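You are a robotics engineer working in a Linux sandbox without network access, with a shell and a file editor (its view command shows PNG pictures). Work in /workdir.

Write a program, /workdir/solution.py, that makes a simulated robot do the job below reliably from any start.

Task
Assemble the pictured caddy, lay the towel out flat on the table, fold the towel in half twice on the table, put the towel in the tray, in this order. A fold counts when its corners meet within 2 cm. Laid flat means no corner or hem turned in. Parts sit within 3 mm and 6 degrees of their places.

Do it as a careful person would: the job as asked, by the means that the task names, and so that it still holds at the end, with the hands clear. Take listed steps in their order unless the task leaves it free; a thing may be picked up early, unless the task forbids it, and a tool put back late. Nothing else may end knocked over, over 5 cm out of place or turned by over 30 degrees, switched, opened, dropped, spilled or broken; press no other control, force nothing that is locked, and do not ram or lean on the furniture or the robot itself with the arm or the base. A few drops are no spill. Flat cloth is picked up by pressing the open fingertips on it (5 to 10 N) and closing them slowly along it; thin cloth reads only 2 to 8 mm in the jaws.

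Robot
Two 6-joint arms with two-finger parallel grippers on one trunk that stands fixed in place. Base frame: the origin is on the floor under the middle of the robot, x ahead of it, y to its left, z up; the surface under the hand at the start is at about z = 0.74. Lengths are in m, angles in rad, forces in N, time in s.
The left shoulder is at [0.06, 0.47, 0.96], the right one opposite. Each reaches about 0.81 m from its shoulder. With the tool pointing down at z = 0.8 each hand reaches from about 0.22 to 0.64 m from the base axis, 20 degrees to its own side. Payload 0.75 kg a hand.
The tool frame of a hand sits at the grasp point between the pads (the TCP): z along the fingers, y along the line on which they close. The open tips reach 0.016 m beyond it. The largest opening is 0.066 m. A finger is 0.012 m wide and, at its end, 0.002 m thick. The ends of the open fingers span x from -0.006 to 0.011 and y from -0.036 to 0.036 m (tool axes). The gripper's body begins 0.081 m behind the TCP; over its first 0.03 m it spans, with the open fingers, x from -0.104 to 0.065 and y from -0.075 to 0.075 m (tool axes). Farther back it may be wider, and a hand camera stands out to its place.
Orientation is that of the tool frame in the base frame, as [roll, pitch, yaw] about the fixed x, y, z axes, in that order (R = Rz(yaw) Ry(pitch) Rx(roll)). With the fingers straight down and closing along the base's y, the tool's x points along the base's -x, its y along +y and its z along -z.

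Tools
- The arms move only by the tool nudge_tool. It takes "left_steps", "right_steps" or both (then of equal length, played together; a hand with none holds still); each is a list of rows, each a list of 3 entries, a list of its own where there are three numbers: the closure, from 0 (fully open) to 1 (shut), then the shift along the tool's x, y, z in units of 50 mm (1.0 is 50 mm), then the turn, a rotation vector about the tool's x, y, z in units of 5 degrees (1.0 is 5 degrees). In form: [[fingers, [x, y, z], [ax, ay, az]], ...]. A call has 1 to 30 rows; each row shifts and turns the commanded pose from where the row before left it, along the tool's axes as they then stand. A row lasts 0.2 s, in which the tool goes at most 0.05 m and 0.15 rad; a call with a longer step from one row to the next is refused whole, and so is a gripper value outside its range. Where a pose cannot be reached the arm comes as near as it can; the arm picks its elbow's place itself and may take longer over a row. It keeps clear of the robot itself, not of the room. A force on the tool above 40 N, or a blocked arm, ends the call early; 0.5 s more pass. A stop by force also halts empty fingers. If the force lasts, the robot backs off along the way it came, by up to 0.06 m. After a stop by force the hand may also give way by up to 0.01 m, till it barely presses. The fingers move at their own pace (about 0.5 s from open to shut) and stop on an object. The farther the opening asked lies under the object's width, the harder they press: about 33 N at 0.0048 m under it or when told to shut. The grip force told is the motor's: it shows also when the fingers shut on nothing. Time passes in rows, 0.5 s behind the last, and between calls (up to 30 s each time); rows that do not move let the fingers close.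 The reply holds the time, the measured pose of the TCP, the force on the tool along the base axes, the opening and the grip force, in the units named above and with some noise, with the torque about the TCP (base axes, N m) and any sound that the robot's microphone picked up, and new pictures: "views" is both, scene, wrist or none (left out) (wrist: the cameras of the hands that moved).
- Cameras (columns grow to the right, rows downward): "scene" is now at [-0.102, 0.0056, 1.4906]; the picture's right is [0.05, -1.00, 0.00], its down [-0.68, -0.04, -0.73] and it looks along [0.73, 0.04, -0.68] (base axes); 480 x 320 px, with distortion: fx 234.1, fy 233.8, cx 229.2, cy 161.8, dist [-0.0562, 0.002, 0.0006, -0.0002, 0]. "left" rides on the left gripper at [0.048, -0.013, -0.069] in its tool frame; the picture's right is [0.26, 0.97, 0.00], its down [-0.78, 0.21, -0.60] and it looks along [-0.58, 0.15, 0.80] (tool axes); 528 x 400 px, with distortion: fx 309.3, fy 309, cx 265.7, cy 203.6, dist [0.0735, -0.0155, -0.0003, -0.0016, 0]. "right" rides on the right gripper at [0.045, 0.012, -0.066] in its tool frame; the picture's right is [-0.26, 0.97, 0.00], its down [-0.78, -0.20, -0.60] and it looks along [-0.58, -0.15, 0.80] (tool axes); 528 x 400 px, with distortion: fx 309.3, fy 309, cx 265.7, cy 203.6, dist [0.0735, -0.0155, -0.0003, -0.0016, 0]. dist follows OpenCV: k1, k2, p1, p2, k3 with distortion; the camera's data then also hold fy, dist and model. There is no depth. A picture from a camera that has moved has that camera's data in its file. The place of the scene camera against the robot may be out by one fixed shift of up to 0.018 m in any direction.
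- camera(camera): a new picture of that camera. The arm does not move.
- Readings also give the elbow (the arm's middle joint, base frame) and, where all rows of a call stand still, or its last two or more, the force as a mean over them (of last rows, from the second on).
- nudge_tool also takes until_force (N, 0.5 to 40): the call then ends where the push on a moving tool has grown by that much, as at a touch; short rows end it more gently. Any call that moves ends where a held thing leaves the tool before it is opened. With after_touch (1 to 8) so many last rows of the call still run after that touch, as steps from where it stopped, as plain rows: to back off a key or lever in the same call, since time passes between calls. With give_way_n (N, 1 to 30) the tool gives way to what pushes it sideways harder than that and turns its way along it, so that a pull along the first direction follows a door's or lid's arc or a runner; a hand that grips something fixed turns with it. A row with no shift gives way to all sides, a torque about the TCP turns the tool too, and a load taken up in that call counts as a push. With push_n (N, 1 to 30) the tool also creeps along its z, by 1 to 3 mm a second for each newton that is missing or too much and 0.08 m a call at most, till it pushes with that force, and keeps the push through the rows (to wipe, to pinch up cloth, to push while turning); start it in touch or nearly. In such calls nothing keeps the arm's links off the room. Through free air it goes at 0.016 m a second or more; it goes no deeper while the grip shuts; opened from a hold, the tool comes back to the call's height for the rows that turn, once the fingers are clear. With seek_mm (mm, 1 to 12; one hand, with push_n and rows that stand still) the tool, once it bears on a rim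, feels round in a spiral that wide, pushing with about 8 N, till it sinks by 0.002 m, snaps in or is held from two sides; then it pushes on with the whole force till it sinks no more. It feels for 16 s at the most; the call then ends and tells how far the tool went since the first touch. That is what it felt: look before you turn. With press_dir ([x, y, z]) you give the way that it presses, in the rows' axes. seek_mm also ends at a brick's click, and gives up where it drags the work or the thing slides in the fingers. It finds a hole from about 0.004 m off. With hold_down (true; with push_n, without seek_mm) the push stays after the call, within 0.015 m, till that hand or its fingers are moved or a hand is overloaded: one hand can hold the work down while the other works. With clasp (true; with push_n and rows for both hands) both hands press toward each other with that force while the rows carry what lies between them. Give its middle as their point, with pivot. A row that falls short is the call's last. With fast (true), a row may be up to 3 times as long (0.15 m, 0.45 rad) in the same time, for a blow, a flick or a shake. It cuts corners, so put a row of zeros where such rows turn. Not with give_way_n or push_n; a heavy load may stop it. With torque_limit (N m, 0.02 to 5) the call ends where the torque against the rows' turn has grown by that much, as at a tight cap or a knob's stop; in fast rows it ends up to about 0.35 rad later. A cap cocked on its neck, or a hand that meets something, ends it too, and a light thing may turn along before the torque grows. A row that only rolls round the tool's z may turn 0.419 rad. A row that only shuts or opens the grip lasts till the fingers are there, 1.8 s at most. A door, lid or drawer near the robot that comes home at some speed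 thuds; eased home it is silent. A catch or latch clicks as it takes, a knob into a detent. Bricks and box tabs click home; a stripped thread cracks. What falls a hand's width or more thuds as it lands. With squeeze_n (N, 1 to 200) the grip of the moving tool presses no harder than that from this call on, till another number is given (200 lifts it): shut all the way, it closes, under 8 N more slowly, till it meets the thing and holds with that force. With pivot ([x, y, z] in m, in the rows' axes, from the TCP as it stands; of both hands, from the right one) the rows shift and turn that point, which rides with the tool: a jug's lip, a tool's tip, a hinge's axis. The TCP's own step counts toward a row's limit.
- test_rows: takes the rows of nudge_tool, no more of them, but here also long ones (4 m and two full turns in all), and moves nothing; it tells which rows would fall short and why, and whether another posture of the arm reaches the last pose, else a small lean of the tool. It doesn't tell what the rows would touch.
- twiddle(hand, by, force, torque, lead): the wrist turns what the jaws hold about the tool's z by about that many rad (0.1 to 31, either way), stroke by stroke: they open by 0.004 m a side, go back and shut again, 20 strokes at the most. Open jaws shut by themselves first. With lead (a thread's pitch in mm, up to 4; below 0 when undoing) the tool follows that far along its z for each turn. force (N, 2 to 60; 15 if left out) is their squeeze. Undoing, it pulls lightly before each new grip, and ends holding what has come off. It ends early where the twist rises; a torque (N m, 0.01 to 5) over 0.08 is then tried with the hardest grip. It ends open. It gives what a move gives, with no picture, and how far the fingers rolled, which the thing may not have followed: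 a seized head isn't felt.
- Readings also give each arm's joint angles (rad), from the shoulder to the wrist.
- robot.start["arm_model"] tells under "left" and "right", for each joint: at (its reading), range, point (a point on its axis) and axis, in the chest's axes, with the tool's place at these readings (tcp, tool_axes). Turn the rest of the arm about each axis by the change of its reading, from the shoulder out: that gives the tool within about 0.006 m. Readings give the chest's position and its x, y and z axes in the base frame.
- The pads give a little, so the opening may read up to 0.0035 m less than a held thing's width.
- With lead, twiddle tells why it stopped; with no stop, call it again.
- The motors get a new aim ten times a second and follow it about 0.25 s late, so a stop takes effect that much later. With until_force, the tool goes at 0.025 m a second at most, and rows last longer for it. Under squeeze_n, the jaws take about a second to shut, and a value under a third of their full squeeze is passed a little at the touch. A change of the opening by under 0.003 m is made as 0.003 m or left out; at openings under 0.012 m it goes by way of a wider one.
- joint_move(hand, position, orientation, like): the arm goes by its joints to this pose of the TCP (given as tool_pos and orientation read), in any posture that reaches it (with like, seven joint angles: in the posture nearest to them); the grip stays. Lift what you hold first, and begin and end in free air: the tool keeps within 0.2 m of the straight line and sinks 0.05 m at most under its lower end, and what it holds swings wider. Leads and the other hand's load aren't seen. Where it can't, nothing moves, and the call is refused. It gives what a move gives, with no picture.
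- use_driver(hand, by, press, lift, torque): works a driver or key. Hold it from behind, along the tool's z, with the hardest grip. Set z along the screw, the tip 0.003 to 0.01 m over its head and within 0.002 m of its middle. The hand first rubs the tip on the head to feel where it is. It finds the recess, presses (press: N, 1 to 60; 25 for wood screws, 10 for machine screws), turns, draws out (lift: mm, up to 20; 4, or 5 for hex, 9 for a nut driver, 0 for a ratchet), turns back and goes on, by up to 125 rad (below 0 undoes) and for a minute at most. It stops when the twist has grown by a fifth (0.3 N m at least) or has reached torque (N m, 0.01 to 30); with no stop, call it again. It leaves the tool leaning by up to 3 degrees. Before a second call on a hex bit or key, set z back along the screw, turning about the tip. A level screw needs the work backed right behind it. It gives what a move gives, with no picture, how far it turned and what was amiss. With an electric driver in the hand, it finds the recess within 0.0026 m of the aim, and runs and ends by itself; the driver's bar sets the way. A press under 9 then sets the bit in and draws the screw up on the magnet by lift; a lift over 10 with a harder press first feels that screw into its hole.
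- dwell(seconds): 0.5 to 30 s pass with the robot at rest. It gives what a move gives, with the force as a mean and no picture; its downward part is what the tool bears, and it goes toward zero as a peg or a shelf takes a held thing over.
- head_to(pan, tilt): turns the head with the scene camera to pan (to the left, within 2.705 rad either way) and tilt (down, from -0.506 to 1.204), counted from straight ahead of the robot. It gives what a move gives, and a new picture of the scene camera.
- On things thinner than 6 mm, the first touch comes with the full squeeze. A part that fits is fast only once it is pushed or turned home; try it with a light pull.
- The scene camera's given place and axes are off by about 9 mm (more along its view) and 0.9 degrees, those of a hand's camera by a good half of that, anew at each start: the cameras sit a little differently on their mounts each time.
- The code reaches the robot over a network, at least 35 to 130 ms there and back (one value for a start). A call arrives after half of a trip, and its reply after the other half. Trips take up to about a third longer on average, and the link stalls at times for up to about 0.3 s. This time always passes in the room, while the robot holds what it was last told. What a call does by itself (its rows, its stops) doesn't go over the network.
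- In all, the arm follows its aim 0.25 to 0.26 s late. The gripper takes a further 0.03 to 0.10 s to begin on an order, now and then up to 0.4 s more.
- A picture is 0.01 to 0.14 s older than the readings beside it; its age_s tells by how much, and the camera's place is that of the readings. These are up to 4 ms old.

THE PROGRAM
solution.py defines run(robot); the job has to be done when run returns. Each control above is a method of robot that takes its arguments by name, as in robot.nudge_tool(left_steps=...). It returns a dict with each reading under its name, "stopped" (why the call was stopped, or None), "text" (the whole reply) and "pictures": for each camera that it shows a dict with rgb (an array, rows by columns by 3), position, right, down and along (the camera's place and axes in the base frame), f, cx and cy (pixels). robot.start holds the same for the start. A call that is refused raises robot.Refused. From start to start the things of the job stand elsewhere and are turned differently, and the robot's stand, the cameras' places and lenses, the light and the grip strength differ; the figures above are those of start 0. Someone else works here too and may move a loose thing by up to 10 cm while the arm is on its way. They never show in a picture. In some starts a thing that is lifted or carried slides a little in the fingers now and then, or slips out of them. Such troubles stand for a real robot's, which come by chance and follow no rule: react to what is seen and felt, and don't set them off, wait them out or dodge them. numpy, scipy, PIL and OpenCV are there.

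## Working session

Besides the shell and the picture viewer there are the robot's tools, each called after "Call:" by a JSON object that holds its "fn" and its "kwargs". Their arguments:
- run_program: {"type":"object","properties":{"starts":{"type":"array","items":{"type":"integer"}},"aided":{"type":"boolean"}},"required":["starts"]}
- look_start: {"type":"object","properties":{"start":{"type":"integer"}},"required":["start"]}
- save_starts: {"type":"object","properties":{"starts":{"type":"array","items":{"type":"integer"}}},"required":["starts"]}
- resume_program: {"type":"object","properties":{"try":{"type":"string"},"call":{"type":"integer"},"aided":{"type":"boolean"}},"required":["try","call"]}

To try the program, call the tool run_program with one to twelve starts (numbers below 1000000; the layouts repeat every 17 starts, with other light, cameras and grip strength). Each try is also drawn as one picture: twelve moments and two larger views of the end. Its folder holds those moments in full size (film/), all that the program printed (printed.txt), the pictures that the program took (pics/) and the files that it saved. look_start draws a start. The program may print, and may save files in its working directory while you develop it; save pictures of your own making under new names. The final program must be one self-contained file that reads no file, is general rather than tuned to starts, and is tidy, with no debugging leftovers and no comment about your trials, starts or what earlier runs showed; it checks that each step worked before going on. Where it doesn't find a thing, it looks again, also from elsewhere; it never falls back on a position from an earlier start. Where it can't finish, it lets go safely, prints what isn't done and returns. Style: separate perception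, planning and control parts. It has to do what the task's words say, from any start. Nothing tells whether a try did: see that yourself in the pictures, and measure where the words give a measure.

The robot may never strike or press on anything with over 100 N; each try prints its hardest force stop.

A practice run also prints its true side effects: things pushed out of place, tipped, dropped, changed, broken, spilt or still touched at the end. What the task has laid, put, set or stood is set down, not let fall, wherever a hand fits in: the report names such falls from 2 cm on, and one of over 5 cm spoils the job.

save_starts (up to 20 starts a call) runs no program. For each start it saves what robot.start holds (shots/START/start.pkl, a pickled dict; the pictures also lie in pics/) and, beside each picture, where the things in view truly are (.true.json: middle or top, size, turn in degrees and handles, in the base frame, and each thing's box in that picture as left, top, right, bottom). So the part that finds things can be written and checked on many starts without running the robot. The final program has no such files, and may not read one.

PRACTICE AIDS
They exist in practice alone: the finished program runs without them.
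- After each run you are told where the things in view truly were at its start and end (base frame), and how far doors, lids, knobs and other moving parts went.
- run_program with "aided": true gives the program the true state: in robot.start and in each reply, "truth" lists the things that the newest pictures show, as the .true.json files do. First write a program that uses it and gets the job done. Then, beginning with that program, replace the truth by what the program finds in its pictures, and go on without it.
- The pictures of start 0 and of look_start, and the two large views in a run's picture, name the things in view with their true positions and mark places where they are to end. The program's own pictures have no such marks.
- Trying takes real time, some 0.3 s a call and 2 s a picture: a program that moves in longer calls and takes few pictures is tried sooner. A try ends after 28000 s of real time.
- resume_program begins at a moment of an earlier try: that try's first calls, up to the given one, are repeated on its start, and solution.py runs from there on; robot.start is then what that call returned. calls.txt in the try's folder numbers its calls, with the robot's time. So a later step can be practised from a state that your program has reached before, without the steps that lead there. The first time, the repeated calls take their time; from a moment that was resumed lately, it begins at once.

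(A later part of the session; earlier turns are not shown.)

```bash
cd /workdir && sed -n 250,342p src/54_towel.py; cat src/60_run.py; cat src/50_task.py
```

```text
        self.rig.play(arm.plan().swing(arm.plan().reach(self.lane.at(0.1, 0.2, 0.58), rotation), 0.25).wait(2))
        carry(self.rig, {arm: [start + 0.58 * UP]}, 0.12, {arm: [rotation]})
        stations = np.array([(0.04, 0.54), (0.19, 0.42), (run, 0.35)]) - [0, 0.025 * self.gentle]
        carry(self.rig, {arm: [start + ahead * way + height * UP for ahead, height in stations]})
        outline = self.outline()
        return outline.tip_toward(bearing(-way)), outline

    def take_tail(self):
        """Takes the tail of the towel with the right hand, unless it hangs too short for the left
        hand to hold a corner. Tells whether it did."""
        across, run = 0.05, 0.34
        for _ in range(4):
            tail, outline = self.trail(self.lane.at(0.01, across), run)
            if length(tail.place - self.left.tips[:2]) < run - 0.12:
                return False
            with contextlib.suppress(Failure):
                self.take_tip(self.right, tail, outline)
                return True
            if self.right.tips[2] < TABLE + 0.2:
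                self.withdraw([self.right])
            miss = np.clip([0.07, 0.06] - self.lane.local(tail.place), -0.04, 0.06)
            run, across = run + miss[0], across + miss[1]
        raise Failure("the towel's tail did not come within reach")

    def take_diagonal(self, tip, outline):
        """Takes one corner with the left hand and the opposite one with the right. The lowest
        point of a hanging towel is always a corner."""
        for _ in range(3):
            self.take_tip(self.left, tip, outline)
            if self.take_tail():
                return
            self.lay_down(self.left)
            self.gentle, outline = False, self.survey()
            tip = outline.tip_toward(self.lane.yaw + np.pi)
        raise Failure("no corner of the towel was caught")

    def lay_diagonal(self, middle):
        """Lays the towel down doubled along its diagonal, so that its other two corners lie out as
        peaks. Returns the outline."""
        span, height = 0.47, 0.09
        far = min(0.28, self.farthest(middle - span / 2, height) - 0.03)
        self.carry_both(self.along([(0.12, 0.3), (0.0, 0.31), (0.1, 0.25), (far - 0.07, 0.17), (far, height)], middle, span))
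        outline = self.outline()
        lack = 0.035 - self.lane.local(outline.tip_toward(self.lane.yaw + np.pi).place)[0]
        if lack > 0.01:
            self.carry_both(self.along([(far, height + 1.3 * lack), (far, height)], middle, span))
            outline = self.outline()
        return outline

    def upper_peak(self, outline):
        """Of the peaks of the doubled towel, the one that no cloth lies on."""
        hands = self.lane.local((self.left.tips + self.right.tips) / 2)
        sharp = outline.tips(0.07, 2.2)
        blunt = [tip for tip in outline.tips(0.14, 2.3) if all(length(tip.place - other.place) > 0.07 for other in sharp)]
        peaks = [tip for tip in sharp + blunt if np.cos(tip.inward - self.lane.yaw) > 0.4
                 and self.lane.local(tip.place)[0] < hands[0] - 0.07 and abs(self.lane.local(tip.place)[1] - hands[1]) < 0.21]
        peaks = sorted(sorted(peaks, key=lambda tip: tip.place[0])[:2], key=lambda tip: -tip.place[1])
        if not peaks:
            raise Failure("the towel did not open along its diagonal")
        return peaks[0 if len(peaks) == 1 or uppermost_peak(outline, *peaks) else 1]

    def take_long_hem(self):
        """From the diagonal to a long hem: the hand that is nearer to the upper peak lets go and takes that."""
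        self.carry_both([[self.lane.at(0.2, 0.33, 0.4), self.lane.at(0.06, -0.01, 0.26)]], 0.2)
        middle = np.clip(0.25 - self.lane.frame[1, 3], 0.15, 0.2)
        for shift in (0.0, 0.04):
            outline = self.lay_diagonal(middle - shift)
            hem = Hem(outline, self.lane.yaw)
            if hem.length > 0.42 and self.lane.local(hem.corners.mean(0))[0] < 0.13:
                return
            peak = self.upper_peak(outline)
            arm = min(self.arms, key=lambda arm: length(arm.tips[:2] - peak.place))
            if feasible(self.tip_pinch, arm, peak, outline):
                ahead, across = self.lane.local(arm.tips)
                carry(self.rig, {arm: [self.lane.at(ahead - 0.04, np.clip(across, 0.0, 0.41), 0.03)]})
                release(self.rig, [arm])
                return self.take_tip(arm, peak, outline)
        raise Failure("the towel's upper peak did not come within reach")

    def hang(self, taut):
        """Lifts the towel by the hem that is held. Unless that was taut when it was taken, the hands
        part till it is. Returns the span at which to carry it."""
        span = self.span - 0.003 if taut else min(self.span, 0.38)
        above = self.along([(0.12, HANG + 0.04)], TOWEL_LENGTH / 2, span)[0]
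        lifted = [point(arm.tips + 0.3 * (place - arm.tips), TABLE + 0.16) for arm, place in zip(self.arms, above)]
        self.carry_both([lifted, above], 0.2)
        widest = self.lane.at(0.12, TOWEL_LENGTH / 2 - span / 2 + TOWEL_LENGTH - 0.03, HANG + 0.04)
        for _ in range(0 if taut else 3):
            with contextlib.suppress(Stopped):
                carry(self.rig, {self.left: [widest]}, 0.025, {self.left: [self.left.tool[:3, :3]]}, until_force=12)
            if self.left.read("ft_force")[1] < -5 or length(self.left.tips - widest) < 0.01:
                break
        return max(span, self.span - 0.006)
# ======================================================================================
# The whole job
# ======================================================================================

def put_towel_away(place):
    """Lays the towel flat, folds it and puts it in the tray; starts over if it comes undone."""
    spreading, folding = Spreading(place), Folding(place)
    for attempt in range(ATTEMPTS):
        outline = spreading.lay_flat(anew=attempt > 0)
        try:
            return folding.stow(folding.fold_twice(outline))
        except Failure as failure:
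            report(failure)
            folding.let_go()
    raise Failure("the towel could not be folded and put in the tray")


def run(robot):
    place = Workplace(Rig(robot))
    try:
        place.calibrate()
        Assembly(place).assemble()
        put_towel_away(place)
    except Failure as failure:
        print("not done:", failure)
    else:
        print("done")
# ======================================================================================
# The task: getting to know the robot and the table
# ======================================================================================

def own_places(body, places):
    """Places on the table as seen from a body that stands on it."""
    return (places[..., :2] - body.place[:2]) @ rot_z(body.yaw)[:2, :2]


class Workplace:
    """What is known about the table, and the means to learn it."""

    def __init__(self, rig):
        self.rig = rig
        self.tray = self.near_edge = self.left_edge = self.leaflet = None
        rig.left.model.floor = rig.right.model.floor = self.floor

    def rest(self, *arms, **changes):
        away = [arm for arm in arms if np.abs(arm.joints - resting_posture(arm.side)).max() > 0.1]
        if away:
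            self.rig.play(*[arm.plan().swing(resting_posture(arm.side), 0.3, **changes) for arm in away])

    def covers(self, places):
        """Whether these places lie within the table's edges."""
        near, left = (own_places(edge, places)[..., 0] for edge in (self.near_edge, self.left_edge))
        return (near < -0.004) & (left < -0.007)

    def bare(self, places, margin=0.004):
        """Whether these places lie on the table, and by a margin beside the tray."""
        return self.covers(places) & ~self.in_tray(places, -margin)

    def in_tray(self, places, margin=0.0):
        return (np.abs(own_places(self.tray, places)) < TRAY_SIZE[:2] / 2 - margin).all(-1)

    def floor(self, places):
        """The heights that are safely above the table and the tray."""
        return TABLE + np.where(self.in_tray(places, -0.035), TRAY_SIZE[2] + 0.004, 0.012)

    def follow_tray(self, view):
        """Finds the tray anew if a view shows that it has been moved."""
        trays = [self.tray.loose(Body.RESTING)]
        with contextlib.suppress(Failure):
            trays.append(spot_tray([view]))
        for tray in trays:
            fit([view], [tray], [8, 5, 3, 2])
        tray = max(trays, key=lambda tray: tray.support)
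        if tray.support > 0.6 and (length(tray.place - self.tray.place) > 0.008 or abs(wrap(tray.yaw - self.tray.yaw)) > 0.05):
            self.tray = tray

    def survey(self, arm, targets, low, high, count):
        postures = survey_postures(arm.model, arm.camera.pose(), targets, low, high, count)
        views = [self.rig.play(arm.plan().swing(q), look=True)[0] for q in shortest_tour(arm.joints, postures)]
        self.rest(arm)
        return views

    def calibrate(self):
        """Learns the errors of both arms and all cameras, and where the fixed things stand."""
        self.rig.aim_head()
        for count in (9, 11, 13):
            with contextlib.suppress(Failure):
                return self.try_calibration(count)
        raise Failure("the tray and the table's edges were not found")

    def try_calibration(self, count):
        """Fits the fingers, the tray and the table's edges to so many views of each hand."""
        rig, fingers = self.rig, []
        models = rig.left.model, rig.right.model
        unknowns = [unknown for model in models for unknown in model.unknowns]
        for unknown in unknowns + [rig.camera.mount]:
            unknown.value[:] = 0
        for arm in (rig.left, rig.right):
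            view = arm.look()
            fingers += [Finger(view, 1), Finger(view, -1)]
            fit([view], fingers[-2:], [40, 30, 20, 12, 6, 4, 3], calibrate=[arm.model.mount])
        self.rest(rig.left, rig.right)
        overview = rig.look()
        self.tray = tray = spot_tray([overview])
        near, left = spot_table_edges([overview])
        middle, corner = tray.place, np.array([near.place[0] + 0.05, left.place[1] - 0.05, TABLE])
        views = self.survey(rig.left, [middle + [0, 0.03, 0], corner, middle + [-0.08, 0.08, 0]],
                            (0.22, middle[1] + 0.05, 0.99), (0.6, 0.45, 1.2), count)
        views += self.survey(rig.right, [middle, middle + [-0.08, -0.25, 0], middle + [-0.05, -0.12, 0]],
                             (0.25, middle[1] - 0.45, 0.99), (0.6, middle[1] + 0.05, 1.2), count)
        fit(views, [tray], [48, 40, 28], calibrate=[u for model in models for u in (model.offsets, model.stand)])
        fit(views, [tray] + fingers, [18, 10, 6], calibrate=unknowns)
        fit(views, [near, left], [36, 24, 16])
        fit(views, [tray, near, left] + fingers, [14, 9, 6, 4, 3, 2, 2], calibrate=unknowns)
        landmarks = [body.fixed() for body in (tray, near, left)]
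        scan([overview], landmarks, rig.camera.mount, 20)
        fit([overview], landmarks, [3, 2, 2], calibrate=[rig.camera.mount])
        self.landmarks = landmarks
        if min(body.support for body in (tray, near, left)) < 0.65 or min(body.support for body in landmarks) < 0.45:
            raise Failure("the views do not agree")
        self.near_edge, self.left_edge, self.leaflet = near, left, spot_leaflet(overview)
```

```bash
cd /workdir && cat src/24_cloth.py; cat src/00_head.py src/32_lane.py
```

```text
# ======================================================================================
# Perception: the towel
# ======================================================================================

CLOTH = TABLE + 0.002  # height of flat cloth
TOWEL_LENGTH, TOWEL_WIDTH = 0.468, 0.33


def redness(view):
    """Above 0 on the towel's red checks, however the light is tinted."""
    return view.tones[..., 0] - view.tones[..., 1] * WHITE[0] / WHITE[1] - 0.14


def clothness(view, chart, bare):
    """0 on the wood, 1 on the towel, whose red and white checks are both bluer than the wood.
    Both levels are taken from where the view shows the bare cells of a chart."""
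    blue = view.tones[..., 1] / WHITE[1]
    levels, count = chart.merge([view], [blue], CLOTH)
    seen, checks = bare & (count > 0), shrunk(chart.merge([view], [redness(view)], CLOTH)[0] > 0, 1)
    cloth = levels[seen & ~checks & grown(checks & seen, round(0.008 / chart.cell))]
    cloth = max(np.median(cloth), 0.65) if len(cloth) else 1.0
    wood = levels[seen & (levels < cloth - 0.4)]
    wood = np.median(wood) if len(wood) else cloth - 0.8
    return np.clip((blue - wood) / (cloth - wood), 0, 1)


def fit_line(points):
    """A point on the best line through the points, its direction and their scatter round it."""
    middle = points.mean(0)
    _, spread, axes = np.linalg.svd(points - middle, full_matrices=False)
    return middle, axes[0] * np.sign(axes[0] @ (points[-1] - points[0])), spread[1] / np.sqrt(len(points))


def crossing(first, second):
    """Where two lines, each a point and a direction, meet."""
    steps = np.linalg.lstsq(np.column_stack([first[1], -second[1]]), second[0] - first[0], rcond=None)[0]
    return first[0] + steps[0] * first[1]


class Tip:
    """A point of the towel's outline, with the heading from it into the cloth and the directions
    of its two flanks."""

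    def __init__(self, contour, index, reach):
        sides = [contour[(index + way * np.arange(reach // 6, reach)) % len(contour)] for way in (1, -1)]
        lines = [fit_line(side) for side in sides]
        self.place = contour[index]
        self.bluntness = length(crossing(*lines) - self.place)
        if self.bluntness < 0.006:
            self.place = crossing(*lines)
        self.inward = bearing(lines[0][1] + lines[1][1])
        self.angle = float(np.arccos(np.clip(lines[0][1] @ lines[1][1], -1, 1)))
        self.roughness = max(line[2] for line in lines)
        self.flanks = [line[1] for line in lines]

    def inside(self, depth):
        return self.place + depth * heading(self.inward)[:2]


class Outline:
    """The towel's outline on a chart of the table, as far as the views show it."""

    STEP = 0.001  # distance between the points of the contour

    def __init__(self, views, chart, table):
        """`table` tells which places lie on the table, and at which of them it is bare."""
        top, bare = table.covers(chart.xy), table.bare(chart.xy)
        for eye in map(View.eye, views):
            bare &= ~table.in_tray(chart.xy + (eye[:2] - chart.xy) * TRAY_SIZE[2] / (eye[2] - TABLE), -0.004)
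        share, count = chart.merge(views, [clothness(view, chart, bare) for view in views], CLOTH, least=True)
        self.red = chart.merge(views, [redness(view) for view in views], CLOTH)[0]
        self.chart, self.known = chart, (count > 0) & bare
        checks = shrunk(self.red > 0, 1) & top
        red = grown(checks, round(0.054 / chart.cell))
        beyond_sheen = grown(shrunk(share > 0.78, round(0.002 / chart.cell)), round(0.006 / chart.cell))
        cloth = np.where(self.known, red, shrunk(red, round(0.05 / chart.cell))) & top & beyond_sheen & (share > 0.5)
        cloth |= grown(checks, 1) & grown(cloth, round(0.012 / chart.cell)) & top
        found, labels = cv2.connectedComponents(np.uint8(cloth))
        red_areas = np.bincount(labels[self.red > 0], minlength=found + 1)[1:] * chart.cell**2
        if red_areas.max() < 0.0001:
            raise Failure("the towel is not in view")
        self.mask = labels == 1 + red_areas.argmax()
        border = max(cv2.findContours(np.uint8(self.mask), cv2.RETR_EXTERNAL, cv2.CHAIN_APPROX_NONE)[0], key=len)
        border = gaussian_filter1d(np.float32(chart.places(border[:, 0])), 1.0, axis=0, mode="wrap")
        self.area = cv2.contourArea(border)
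        closed = np.vstack([border, border[:1]])
        run = np.r_[0, np.cumsum(np.linalg.norm(np.diff(closed, axis=0), axis=1))]
        self.contour = np.stack([np.interp(np.arange(0, run[-1], self.STEP), run, c) for c in closed.T], -1)
        self.sure = lookup(shrunk(np.pad(self.known, 1), 2)[1:-1, 1:-1], chart.cells(self.contour))

    def tip_at(self, index, reach=0.035):
        return Tip(self.contour, index, round(reach / self.STEP))

    def tips(self, reach=0.035, widest=2.2):
        """The points at which the outline turns outward through less than the angle `widest`."""
        count, steps = len(self.contour), round(reach / self.STEP)
        ahead, behind = (unit(np.roll(self.contour, way * steps * 2 // 3, 0) - self.contour) for way in (-1, 1))
        angles = np.arccos(np.clip((ahead * behind).sum(1), -1, 1))
        convex = lookup(self.mask, self.chart.cells(self.contour + unit(ahead + behind) * reach / 4))
        angles[~convex] = np.pi
        sharpest = angles == minimum_filter1d(angles, steps, mode="wrap")
        sure = minimum_filter1d(self.sure, steps, mode="wrap")
        return [self.tip_at(i, reach) for i in range(count) if sharpest[i] and sure[i] and angles[i] < widest]

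    def tip_toward(self, outward, near=None, within=0.06):
        """The point of the outline that lies farthest along a heading, of those near a place."""
        usable = np.ones(len(self.contour), bool)
        if near is not None:
            usable = self.sure & (np.linalg.norm(self.contour - near[:2], axis=1) < within)
        if not usable.any():
            raise Failure("the towel is not where it was seen")
        return self.tip_at(np.where(usable, self.contour @ heading(outward)[:2], -np.inf).argmax(), 0.04)

    def border(self, inner, inward):
        """Where the line through a place with the heading `inward` comes onto the cloth."""
        places = inner[:2] + np.arange(0.02, -0.07, -self.STEP / 2)[:, None] * heading(inward)[:2]
        covered = np.flatnonzero(lookup(self.mask, self.chart.cells(places)))
        return places[covered[-1]] if len(covered) else inner[:2]

    def edge_points(self, middle, outward, half_length, within=0.035):
        """Points of the edge that faces `outward` and passes near `middle`, over `half_length` to either side."""
        ahead, across = heading(outward)[:2], heading(outward + np.pi / 2)[:2]
        offsets = self.contour - middle[:2]
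        close, points = np.abs(offsets @ ahead) < within, []
        for station in np.arange(-half_length, half_length, 0.003):
            column = np.flatnonzero(close & (np.abs(offsets @ across - station) < 0.0015))
            if len(column) and self.sure[index := column[(offsets[column] @ ahead).argmax()]]:
                points.append(self.contour[index])
        return points

    def corner(self, near, outward, sideways):
        """Where the two edges that face these headings would meet if the corner lay quite flat."""
        first, second = heading(outward)[:2], heading(sideways)[:2]
        tip = self.tip_toward(bearing(first + second), near).place
        with contextlib.suppress(Failure):
            corner = crossing(fit_edge(self.edge_points(tip - 0.05 * second, outward, 0.03)),
                              fit_edge(self.edge_points(tip - 0.045 * first, sideways, 0.025)))
            if length(corner - tip) < 0.025:
                return corner
        return tip

    def dog_ear(self, near, inward):
        """Where a corner would lie if it were flat, and how far short of that the cloth ends."""
        corner = self.corner(near, inward + 0.75 * np.pi, inward - 0.75 * np.pi)
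        offsets = self.contour - corner
        return corner, (offsets @ heading(inward)[:2]).min(where=np.linalg.norm(offsets, axis=1) < 0.06, initial=0.06)

    def stripes(self, region, angle):
        """How clearly the checks in a region run along and across a heading."""
        inner = np.float32(shrunk(self.mask, 3))
        red = self.red - cv2.GaussianBlur(self.red * inner, (0, 0), 10) / (cv2.GaussianBlur(inner, (0, 0), 10) + 1e-3)
        region, energy = np.float32(region) * inner, 0.0
        for way in (angle, angle + np.pi / 2):
            kernel, step = np.zeros((35, 35), np.float32), np.round(17 * heading(way)[1::-1]).astype(int)
            cv2.line(kernel, 17 - step, 17 + step, 1)
            along, share = (cv2.filter2D(image, -1, kernel / kernel.sum()) for image in (red * region, region))
            energy += (along[share > 0.9]**2).sum() / ((share > 0.9).sum() + 1)
        return energy


def fit_edge(points):
    """The line through most of the points."""
    if len(points := np.array(points)) < 8:
        raise Failure("an edge of the towel is hidden")
    line = fit_line(points)
    for _ in range(3):
        distances = np.abs((points - line[0]) @ [line[1][1], -line[1][0]])
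        line = fit_line(points[distances <= max(np.percentile(distances, 70), 0.002)])
    return line


def far_corners(outlines, guesses, yaw):
    """The left and right end of the edge that faces a heading, from outlines that show parts of it.
    One of the ends may be hidden."""
    ahead, width = heading(yaw)[:2], length(guesses[0] - guesses[1])

    def edge(*where):
        return fit_edge([place for outline in outlines for place in outline.edge_points(*where, 0.05)])

    leftward, spots = unit(guesses[0] - guesses[1]), []
    for side, guess in zip((1, -1), guesses):
        with contextlib.suppress(Failure):
            spots.append(edge(guess - side * 0.045 * leftward, yaw, 0.035))
    if not spots:
        raise Failure("the towel's far side is hidden")
    leftward = unit(spots[0][0] - spots[1][0]) if len(spots) == 2 else unit(leftward + spots[0][1] * np.sign(spots[0][1] @ leftward))
    far_side, middles = (spots[0][0], leftward), []
    for side, guess in zip((1, -1), guesses):
        with contextlib.suppress(Failure):
            beside = edge(crossing(far_side, (guess, ahead)) - 0.04 * ahead, yaw + side * np.pi / 2, 0.028)[0]
            middles.append(far_side[0] + ((beside - far_side[0]) @ leftward - side * width / 2) * leftward)
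    if not middles:
        raise Failure("the towel's far corners are hidden")
    return np.mean(middles, 0) + np.outer([1, -1], leftward) * width / 2


def left_out(view, outward, table):
    """Whether a hand's picture shows cloth on the table just behind the finger on the side of a heading."""
    tool = view.tool()
    tips, outward, across = fingertips(tool), np.sign(tool[:3, 1] @ heading(outward)) * unit(tool[:2, 1]), unit(tool[:2, 0])
    places = [[point(tips[:2] + out * outward + side * across, CLOTH + 0.002) for out in np.arange(0.006, 0.0125, 0.002)]
              for side in np.arange(-0.004, 0.005, 0.002)]
    chart, pixels = Chart(tips - 0.12, tips + 0.12, 0.002), view.project(np.array(places))
    cloth = sample(np.float32(clothness(view, chart, table.bare(chart.xy))), pixels) > 0.5
    return (cloth & lookup(view.clear, pixels)).mean() > 0.35


class Sheet:
    """The towel seen as a quadrangle. Its corners are in the order near left, near right, far
    right, far left; `axis` is the heading of its longer sides, and `flaw` the farthest that the
    outline lies from the quadrangle's sides."""

    def __init__(self, outline):
        contour = outline.contour
        box = cv2.boxPoints(cv2.minAreaRect(np.float32(contour))).astype(float)
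        box = np.array(sorted(box, key=lambda corner: (bearing(corner - box.mean(0)) - np.pi / 2) % (2 * np.pi)))
        sides = unit(np.roll(box, -1, 0) - box)
        self.tips = [outline.tip_toward(bearing(outward)) for outward in np.roll(sides, 1, 0) - sides]
        self.corners = np.array([outline.corner(tip.place, bearing(before), bearing(-after))
                                 for tip, before, after in zip(self.tips, np.roll(sides, 1, 0), sides)])
        self.sides = np.linalg.norm(np.roll(self.corners, -1, 0) - self.corners, axis=1)
        self.yaw = bearing(self.corners[[0, 3]].mean(0) - self.corners[[1, 2]].mean(0)) - np.pi / 2
        self.axis = self.yaw + np.pi / 2 * (self.sides[::2].sum() > self.sides[1::2].sum())
        polygon = np.float32(self.corners * 1000)
        self.flaw = max(abs(cv2.pointPolygonTest(polygon, tuple(p * 1000), True)) for p in contour[::4]) / 1000
        self.outline = outline

    def measures(self, across, ahead, tolerance=0.028):
        """Whether it is a rectangle of about this size."""
        return np.abs(self.sides - [across, ahead] * 2).max() < tolerance and self.flaw < tolerance

    @property
    def flat(self):
        """Whether it is the whole towel, with no hem and no more than the tip of a corner turned in."""
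        return (self.measures(TOWEL_LENGTH, TOWEL_WIDTH, 0.019) and (self.sides > [TOWEL_LENGTH - 0.013, TOWEL_WIDTH - 0.013] * 2).all()
                and all(abs(tip.angle - np.pi / 2) < 0.6 and tip.bluntness < 0.02 for tip in self.tips))


class Hem:
    """The near side of a towel that is spread out somehow: its left and right corner, and how far
    it strays from a straight line between them."""

    def __init__(self, outline, yaw):
        self.tips = [outline.tip_toward(yaw + side * 2.4) for side in (1, -1)]
        self.corners = np.array([tip.place for tip in self.tips])
        self.length = length(self.corners[0] - self.corners[1])
        across = unit(self.corners[0] - self.corners[1])
        stations, depths = ((outline.contour - self.corners[1]) @ way for way in (across, [across[1], -across[0]]))
        samples = np.arange(0.015, max(self.length - 0.01, 0.06), 0.01)
        edge = [depths.min(where=np.abs(stations - station) < 0.005, initial=0.5) for station in samples]
        self.waviness = float(np.ptp(edge - np.polyval(np.polyfit(samples, edge, 2), samples)))

    @property
    def neat(self):
        return (abs(self.length - TOWEL_LENGTH) < 0.03 and self.waviness < 0.015
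                and all(abs(tip.angle - np.pi / 2) < 0.55 for tip in self.tips))


def uppermost_peak(outline, left, right):
    """Whether of two peaks of a towel that lies doubled along its diagonal the left one belongs
    to the upper layer: where the layers overlap, the checks then run along its hem."""
    way = np.sign(np.cos(left.inward))
    hems = left.inward - way * left.angle / 2, right.inward + way * right.angle / 2
    notch = crossing((left.place, heading(hems[0])[:2]), (right.place, heading(hems[1])[:2]))
    offsets = outline.chart.xy - notch
    overlap = ((offsets @ heading(hems[0] + way * np.pi / 2)[:2] > 0) & (offsets @ heading(hems[1] - way * np.pi / 2)[:2] > 0)
               & (np.linalg.norm(offsets, axis=2) < 0.16))
    return outline.stripes(overlap, hems[0]) > outline.stripes(overlap, hems[1])
"""Assemble the sink caddy, lay the towel flat, fold it twice and put it in the tray.

The program has five parts: geometry, perception, planning, control and the task itself.
All poses are 4 x 4 matrices in the base frame; lengths are in m, angles in rad.
"""
import collections
import contextlib
import itertools

import cv2
import numpy as np
from scipy.ndimage import gaussian_filter1d, minimum_filter1d
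from scipy.spatial.transform import Rotation

TABLE = 0.74        # height of the table top
FINGER_TIP = 0.016  # from the TCP to the ends of the fingers
OPENING = 0.066     # largest opening of a gripper
UP = np.array([0.0, 0.0, 1.0])


class Failure(Exception):
    """A step of the job did not work."""


class Stopped(Failure):
    """A move ended early."""


def report(failure):
    print("trying again:", failure)
# ======================================================================================
# Planning: where on the table the towel is worked on
# ======================================================================================

class Lane:
    """The free table left of the tray. Its frame lies on the table's near edge and on the lane's
    right border; places in it are given as (ahead, across, height)."""

    def __init__(self, near_edge, left_edge, tray):
        corner = crossing((near_edge.place[:2], near_edge.pose()[:2, 1]), (left_edge.place[:2], left_edge.pose()[:2, 1]))
        table = pose(rot_z(near_edge.yaw - np.pi), point(corner, TABLE))
        free = -apply(inverse(table) @ tray.pose(), TRAY.solids[0])[:, 1].max()
        self.width = min(free - 0.03, max(0.505, corner[1] - 0.02))
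        self.frame = table @ pose(position=(0, -self.width, 0))
        self.yaw = bearing(self.frame[:3, 0])
        self.chart = Chart((corner[0] - 0.04, corner[1] - 0.95), (corner[0] + 0.7, corner[1] + 0.04), 0.002)

    def at(self, ahead, across, height=0.0):
        return apply(self.frame, [ahead, across, height])

    def local(self, place):
        return apply(inverse(self.frame), point(place, TABLE))[:2]
```

```bash
cd /workdir && cat src/30_planning.py src/40_control.py
```

```text
# ======================================================================================
# Planning: postures from which to look and to grasp
# ======================================================================================

def feasible(plan, *arguments):
    """Whether a planning function finds what it is asked for."""
    with contextlib.suppress(Failure):
        return plan(*arguments) is not None
    return False


def resting_posture(side):
    """Folded back over the arm's own stand, out of the scene camera's view of the work."""
    return np.array([0.45 if side == "left" else -0.6, -0.75, 1.85, 0.0, 1.75, 0.0])


def gaze(eye_in_tool, eye, target, roll):
    """A tool pose whose camera stands at `eye` and shows the target in the part of its picture
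    that the fingers leave free. With roll 0 the fingers close across the base's x axis."""
    sight = unit(eye_in_tool[:3, :3] @ [0.0, -0.33, 1.0])
    start = pointing_down(roll)
    wanted = unit(np.asarray(target) - eye)
    axis = np.cross(start @ sight, wanted)
    rotation = turn(unit(axis) * np.arctan2(length(axis), start @ sight @ wanted)) @ start
    return pose(rotation, eye - rotation @ eye_in_tool[:3, 3])


def clear_of_stand(joints):
    """Whether the fingers and the gripper keep their distance from the plate and the post under the shoulder."""
    x, y, z = apply(forward(joints), [[0, 0, -0.01], [-0.02, 0, -0.125]]).T
    plate = np.hypot(np.maximum(x - 0.067, 0), np.maximum(z + 0.177, 0))
    post = np.hypot(np.maximum(np.hypot(x, y) - 0.04, 0), np.maximum(z + 0.08, 0))
    return (np.minimum(plate, post) > [0.122, 0.157]).all()


def comfortable(joints):
    """Whether a posture exists and keeps the wrist away from its singular and end positions."""
    return joints is not None and joints[4] > 0.3 and abs(joints[3]) < 1.5 and abs(joints[5]) < 2.7 and clear_of_stand(joints)


def survey_postures(model, eye_in_tool, targets, low, high, count):
    """Postures, as different as can be, that look at the targets from within a box."""
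    random = np.random.default_rng(0)
    found = []
    for attempt in range(1500):
        which = attempt % len(targets)
        eye = random.uniform(low, high)
        sight = targets[which] - eye
        tool = gaze(eye_in_tool, eye, targets[which], random.uniform(-2.4, 2.4))
        joints = model.solve(tool)
        steep = -sight[2] > 0.6 * length(sight)
        if comfortable(joints) and abs(joints[5]) < 1.7 and steep and tool[2, 2] < -0.5:
            found.append((which, joints))
    chosen = []
    for turn_number in range(count):
        options = [q for which, q in found if which == turn_number % len(targets)] or [q for _, q in found]
        if not options:
            raise Failure("no posture from which to look")
        weights = np.array([1.5, 1.5, 1.5, 1.0, 1.0, 0.6])
        chosen.append(max(options, key=lambda q: min((length((q - c) * weights) for c in chosen), default=0)))
    return chosen


def viewing(model, eye_in_tool, target, start):
    """The posture nearest to `start` from which the hand's camera looks down on a place as steeply as it can."""
    homeward = unit(point(model.shoulder[:2, 3] - target[:2], 0))
    for back in np.arange(0, 0.3, 0.02):
        postures = [model.solve(gaze(eye_in_tool, target + back * homeward + 0.19 * UP, target, roll)) for roll in np.linspace(-2, 2, 9)]
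        if postures := [joints for joints in postures if comfortable(joints) and stretch(joints) < 0.595]:
            return min(postures, key=lambda joints: length(joints - start))
    raise Failure("no posture from which to look")


def shortest_tour(start, postures):
    """The postures in an order that always goes on to the nearest."""
    postures, tour = list(postures), [start]
    while postures:
        tour.append(postures.pop(int(np.argmin([length(q - tour[-1]) for q in postures]))))
    return tour[1:]


FINGER_ENDS = np.array([[-0.003, 0, FINGER_TIP], [0.009, 0, FINGER_TIP]])
HOUSING = np.array(list(itertools.product(np.linspace(-0.104, 0.065, 5), np.linspace(-0.075, 0.075, 5), (-0.081, -0.111))))


def fingertips(tool):
    """The place between the fingertips, at the height of their lowest end."""
    ends = apply(tool, FINGER_ENDS)
    return point(ends.mean(0), ends[:, 2].min())


def clears(model, tool):
    """Whether the gripper's body stays above what stands on the table."""
    corners = apply(tool, HOUSING)
    return (corners[:, 2] > model.floor(corners)).all()


def usable(model, tool):
    return comfortable(model.solve(tool)) and clears(model, tool)


def stretch(joints):
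    return length(links(joints)[1][1])


def upright_yaw(tool):
    """The yaw that the tool has once its fingers are swung straight down."""
    axis = np.cross(tool[:3, 2], -UP)
    return bearing(-turn(unit(axis) * np.arctan2(length(axis), -tool[2, 2])) @ tool[:3, 0])


SCOOP = 3.4  # how many times as steep a sweeping hand gets as it shuts


def pinch_pose(model, options, z=TABLE, tilt=0.0, sweep=0.0, like=None, least_lean=-0.75):
    """The easiest pose with the fingertips on the level z, for one of the options (cost, place,
    heading from the outer to the inner finger). `tilt` lowers the outer finger, `sweep` is
    the way that the hand goes as it shuts; the yaw stays within a quarter turn of `like`."""
    found = []
    for cost, place, axis in options:
        for yaw, lean in itertools.product((axis + np.pi / 2, axis - np.pi / 2), np.arange(least_lean, 0.96, 0.05)):
            if like is not None and abs(wrap(yaw - like)) > np.pi / 2:
                continue
            level, tipping = pointing_down(yaw, lean, yaw), -tilt * heading(axis + np.pi / 2)
            tool = standing(point(place, z), turn(tipping) @ level)
            ends = [standing(point(place, z) + sweep * heading(axis), turn(steeper * tipping) @ level)
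                    for steeper in np.linspace(1, SCOOP, 4 if sweep else 1)]
            if all(usable(model, each) for each in (tool, shifted(tool, 0.04 * UP), ends[0])):
                joints, cramped = model.solve(tool), sum(not usable(model, end) for end in ends[1:])
                found.append((cost + abs(lean) + 0.15 * abs(joints[5]) + 12 * max(0, stretch(joints) - 0.57) + 0.2 * cramped, tool))
    if not found:
        raise Failure("a place on the towel is out of reach")
    return min(found, key=lambda entry: entry[0])[1]


def standing(place, rotation):
    """The tool pose that has the fingertips at a place."""
    return pose(rotation, place - fingertips(pose(rotation)))


def backed_off(model, tool, distance):
    """A posture from which the hand's camera sees the place of the fingertips of a pose."""
    for back in (distance, 0.75 * distance, 0.5 * distance):
        joints = model.solve(tool @ pose(position=(back / 3, 0, -back)))
        if comfortable(joints):
            return joints
    return model.solve(shifted(tool, 0.04 * UP))


def swerves(axis, widest):
    """Headings round a wanted one, each with a cost that grows with its distance from it."""
    return [(2 * abs(swerve), axis + swerve) for swerve in widest * np.linspace(-1, 1, 9)]


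def reaching(model, place, rotation, near=None, relaxed=0.585):
    """A posture with the fingertips at a place, for which the tool leans outward from the given
    rotation no more than it takes to keep the wrist within `relaxed` of the shoulder. Near the
    table the hand also turns its slim side down."""
    outward, posture = bearing(place - model.shoulder[:3, 3]), None
    spare = np.clip(wrap(outward - upright_yaw(pose(rotation))), -0.6, 0.6)
    for lean in np.arange(0, 1.9, 0.02):
        tools = (standing(place, turn(lean * heading(outward - np.pi / 2)) @ rot_z(share * spare) @ rotation)
                 for share in np.linspace(0, 1, 7))
        tool = next((tool for tool in tools if clears(model, tool)), None)
        joints = None if tool is None else model.solve(tool, near)
        if joints is not None and joints[4] > 0.2:
            posture = joints
            if stretch(joints) < relaxed:
                break
    return posture


def at_ease(model, place, rotation, most=0.593):
    """Whether the fingertips get to a place with some of the arm's stretch to spare."""
    joints = reaching(model, place, rotation)
    return joints is not None and stretch(joints) < most
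# ======================================================================================
# Control: moving the soft arms exactly, gripping, taking pictures
# ======================================================================================

ROW_TIME = 0.2
FRICTION = np.array([3.3, 17.0, 9.0, 3.5, 4.3, 4.5]) * 1e-3    # how far each joint trails its command
COMPLIANCE = np.array([2.1, 2.4, 1.1, 3.5, 3.5, 3.5]) * 1e-3   # rad that a joint gives per N m


def sag(joints, force):
    """How far the joints give under the arm's weight and a force on the tool."""
    axes, pivots = joint_axes(joints)
    (_, _, tool), (elbow, wrist, tcp) = links(joints)
    loads = [(elbow / 2, -11.0 * UP, 2), ((elbow + wrist) / 2, -12.4 * UP, 3),
             (wrist + 0.08 * tool[:, 2], -11.0 * UP, 6), (tcp, force, 6)]
    torques = np.zeros(6)
    for place, load, carried_by in loads:
        torques[:carried_by] += (np.cross(place - pivots, load) * axes).sum(1)[:carried_by]
    return COMPLIANCE * torques


class Motion:
    """A planned run of one arm: for each row the joint angles, opening and force of pressing."""

    def __init__(self, arm):
        self.arm = arm
        self.steps = [(arm.joints, arm.opening, arm.press)]

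    @property
    def tool(self):
        return self.arm.model.tool(self.steps[-1][0])

    def add(self, path, opening=None, press=None):
        _, old_opening, old_press = self.steps[-1]
        opening = old_opening if opening is None else opening
        press = old_press if press is None else press
        for share, joints in zip(np.linspace(0, 1, len(path) + 1)[1:], path):
            self.steps.append((joints, old_opening + share * (opening - old_opening),
                               old_press + share * (press - old_press)))
        return self

    def rows_to(self, target, speed):
        distance, angle = separation(self.tool, target)
        return max(1, int(np.ceil(max(distance / speed, angle / 0.6) / ROW_TIME)))

    def line(self, target, speed=0.15, rows=None, **changes):
        """Goes on to a pose along a straight line."""
        start, path = self.tool, [self.steps[-1][0]]
        rows = rows or self.rows_to(target, speed)
        for share in np.linspace(0, 1, rows + 1)[1:]:
            joints = self.arm.model.solve(blend(start, target, share), path[-1])
            if joints is None:
                raise Failure(f"the {self.arm.side} arm cannot reach {target[:3, 3].round(2)}")
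            path.append(joints)
        return self.add(path[1:], **changes)

    def shift(self, shift, speed=0.15, **options):
        return self.line(shifted(self.tool, shift), speed, **options)

    def swing(self, joints, speed=0.2, **changes):
        """Goes on to a posture by turning all joints evenly."""
        start = self.steps[-1][0]
        tools = [forward(q) for q in np.linspace(start, joints, 9)]
        distance, angle = np.sum([separation(a, b) for a, b in zip(tools, tools[1:])], 0)
        rows = int(np.ceil(max(distance / speed, angle / 0.6, np.abs(joints - start).max() / 0.9, 0.01) / ROW_TIME))
        return self.add(np.linspace(start, joints, rows + 1)[1:], **changes)

    def reach(self, place, rotation, near=None, **options):
        joints = reaching(self.arm.model, place, rotation, near, **options)
        if joints is None:
            raise Failure(f"the {self.arm.side} arm cannot reach {place.round(2)}")
        return joints

    def turn_to(self, place, rotation):
        """The angle through which the tool turns on its way to a place."""
        return separation(self.tool, self.arm.model.tool(self.reach(place, rotation)))[1]

    def carry(self, place, rows, rotation):
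        """Takes the fingertips straight to a place and the tool as near to a rotation as it gets there."""
        start, end, path = self.tool, self.arm.model.tool(self.reach(place, rotation)), [self.steps[-1][0]]
        for share in np.linspace(0, 1, rows + 1)[1:]:
            between = fingertips(start) + share * (place - fingertips(start))
            path.append(self.reach(between, blend(start, end, share)[:3, :3], path[-1], relaxed=FULL_STRETCH))
        return self.add(path[1:])

    def goto(self, tool, speed=0.25, **changes):
        """Swings to the posture for a pose."""
        joints = self.arm.model.solve(tool)
        if joints is None:
            raise Failure(f"the {self.arm.side} arm cannot reach {tool[:3, 3].round(2)}")
        return self.swing(joints, speed, **changes)

    def wait(self, rows, **changes):
        return self.add([self.steps[-1][0]] * rows, **changes)

    def commands(self):
        """Poses to command, which lead the planned ones by the joints' friction and sag."""
        commands = []
        for (before, _, _), (joints, opening, press) in zip(self.steps, self.steps[1:]):
            loaded = sag(joints, press * UP)
            effort = joints - before + np.clip(sag(joints, 0 * UP) - loaded, -5e-4, 5e-4)
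            lead = FRICTION * np.clip(effort / 5e-4, -1, 1)
            commands.append((self.arm.model.shoulder @ forward(joints + lead - loaded), opening))
        return commands


class Arm:
    """One arm with its gripper and camera."""

    def __init__(self, rig, side):
        self.rig, self.side = rig, side
        self.model = ArmModel(side)
        self.camera = Camera(rig.reading["pictures"][side], self.model, self.joints, self.width)
        self.opening, self.press = OPENING, 0.0
        self.command = None

    def read(self, name):
        return np.array(self.rig.reading[f"{self.side}_{name}"], float)

    @property
    def joints(self):
        stated = pose(Rotation.from_euler("xyz", self.read("orientation")).as_matrix(), self.read("tool_pos"))
        angles = self.read("joint angles")[[0, 1, 3, 4, 5, 6]]
        if self.side == "left":
            angles *= [-1, 1, 1, -1, 1, -1]
        exact = backward(inverse(self.model.shoulder) @ stated, angles, 0.605)
        return angles if exact is None or np.abs(exact - angles).max() > 0.05 else exact

    @property
    def tool(self):
        return self.model.tool(self.joints)

    @property
    def width(self):
        return float(self.read("grip_width"))

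    @property
    def tips(self):
        return fingertips(self.tool)

    @property
    def holds(self):
        return bool(self.opening == 0 and self.width > 0.001)

    def plan(self):
        return Motion(self)

    def take_over(self):
        """Makes the commanded pose known by commanding the pose at which the arm stands."""
        joints = self.joints
        self.command = self.model.shoulder @ forward(joints - sag(joints, 0 * UP))
        angles = Rotation.from_matrix(self.command[:3, :3]).as_euler("xyz")
        self.rig.call("joint_move", hand=self.side, position=self.command[:3, 3].tolist(),
                      orientation=angles.tolist(), like=self.read("joint angles").tolist())

    def row(self, command, opening):
        step = inverse(self.command) @ command
        rotation = turn_vector(step[:3, :3])
        self.command = self.command @ pose(turn(rotation), step[:3, 3])
        return [float(np.clip(1 - opening / OPENING, 0, 1)), (step[:3, 3] / 0.05).tolist(),
                (rotation / np.radians(5)).tolist()]

    def settle(self, target, tolerance=0.0007):
        """Corrects what is left of the way to a pose."""
        for _ in range(3):
            distance, angle = separation(self.tool, target)
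            if distance < tolerance and angle < 15 * tolerance:
                return
            self.rig.play(self.plan().line(target, 0.05))

    def land(self, target, tolerance=0.0006, axes=(1, 1, 0)):
        """Comes straight down to a pose again and again, each time allowing for the last miss along
        some axes, till it is met."""
        aim = target
        for _ in range(4):
            error = (self.tool - target)[:3, 3] * axes
            if length(error) < tolerance:
                return
            aim = shifted(aim, -np.clip(error, -0.004, 0.004))
            self.rig.play(self.plan().shift(0.005 * UP, rows=2).line(shifted(aim, 0.005 * UP), rows=2).line(aim, rows=3))

    def view(self, picture):
        return View(self.camera, picture, self.joints, self.width)

    def look(self):
        return self.view(self.rig.call("camera", camera=self.side)["pictures"][self.side])


class Rig:
    """The robot: both arms and the scene camera."""

    def __init__(self, robot):
        self.robot = robot
        self.reading = dict(robot.start)
        self.camera = Camera(self.reading["pictures"]["scene"])
        self.left, self.right = Arm(self, "left"), Arm(self, "right")

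    def call(self, tool, **arguments):
        try:
            reply = getattr(self.robot, tool)(**arguments)
        except self.robot.Refused as refusal:
            raise Failure(f"{tool} was refused: {refusal}") from refusal
        self.reading.update(reply)
        return reply

    def look(self):
        return View(self.camera, self.call("camera", camera="scene")["pictures"]["scene"])

    def aim_head(self):
        self.camera = Camera(self.call("head_to", pan=0.0, tilt=0.85)["pictures"]["scene"])

    def grip(self, arms, opening, rows, **options):
        """Opens or shuts the fingers evenly over some rows, while the arms keep still."""
        steps = {}
        for arm in arms:
            openings = np.linspace(max(arm.opening, arm.width), opening, rows + 1)[1:].clip(0, OPENING)
            steps[f"{arm.side}_steps"] = [[1 - float(each) / OPENING, [0, 0, 0], [0, 0, 0]] for each in openings]
            arm.opening = opening
        if self.call("nudge_tool", **steps, **options)["stopped"]:
            self.call("nudge_tool", **{side: own[-1:] for side, own in steps.items()}, **options)
            for arm in arms:
                arm.command, arm.press = None, 0.0

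    def play(self, *motions, look=False, **options):
        """Runs the motions of one or both arms together; with `look`, returns their views."""
        count = max(len(motion.steps) for motion in motions)
        tracks = []
        for motion in motions:
            if motion.arm.command is None:
                motion.arm.take_over()
            commands = motion.wait(count + 1 - len(motion.steps)).commands()
            tracks.append(commands[:-1] + commands[-2:-1] * 2 + commands[-1:])
        rows = {motion.arm: [] for motion in motions}
        for aims in zip(*tracks):
            starts = [arm.command for arm in rows]
            gaps = np.array([separation(start, aim) for start, (aim, _) in zip(starts, aims)])
            parts = max(1, int(np.ceil((gaps / [0.049, 0.147]).max() / (3 if options.get("fast") else 1))))
            for part in range(1, parts + 1):
                for arm, start, (aim, opening) in zip(rows, starts, aims):
                    rows[arm].append(arm.row(blend(start, aim, part / parts), opening))
        for motion in motions:
            _, motion.arm.opening, motion.arm.press = motion.steps[-1]
        total = len(rows[motions[0].arm])
        for first in range(0, total, 30):
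            steps = {f"{arm.side}_steps": own[first:first + 30] for arm, own in rows.items()}
            if look and first + 30 >= total:
                options["views"] = "wrist"
            reply = self.call("nudge_tool", **steps, **options)
            if reply["stopped"] or "out of reach" in reply["text"]:
                for arm in rows:
                    arm.command, arm.press = None, 0.0
                raise Stopped(f"a move ended early: {reply['stopped'] or 'it fell short'}")
        return [arm.view(reply["pictures"][arm.side]) for arm in rows] if look else None
```

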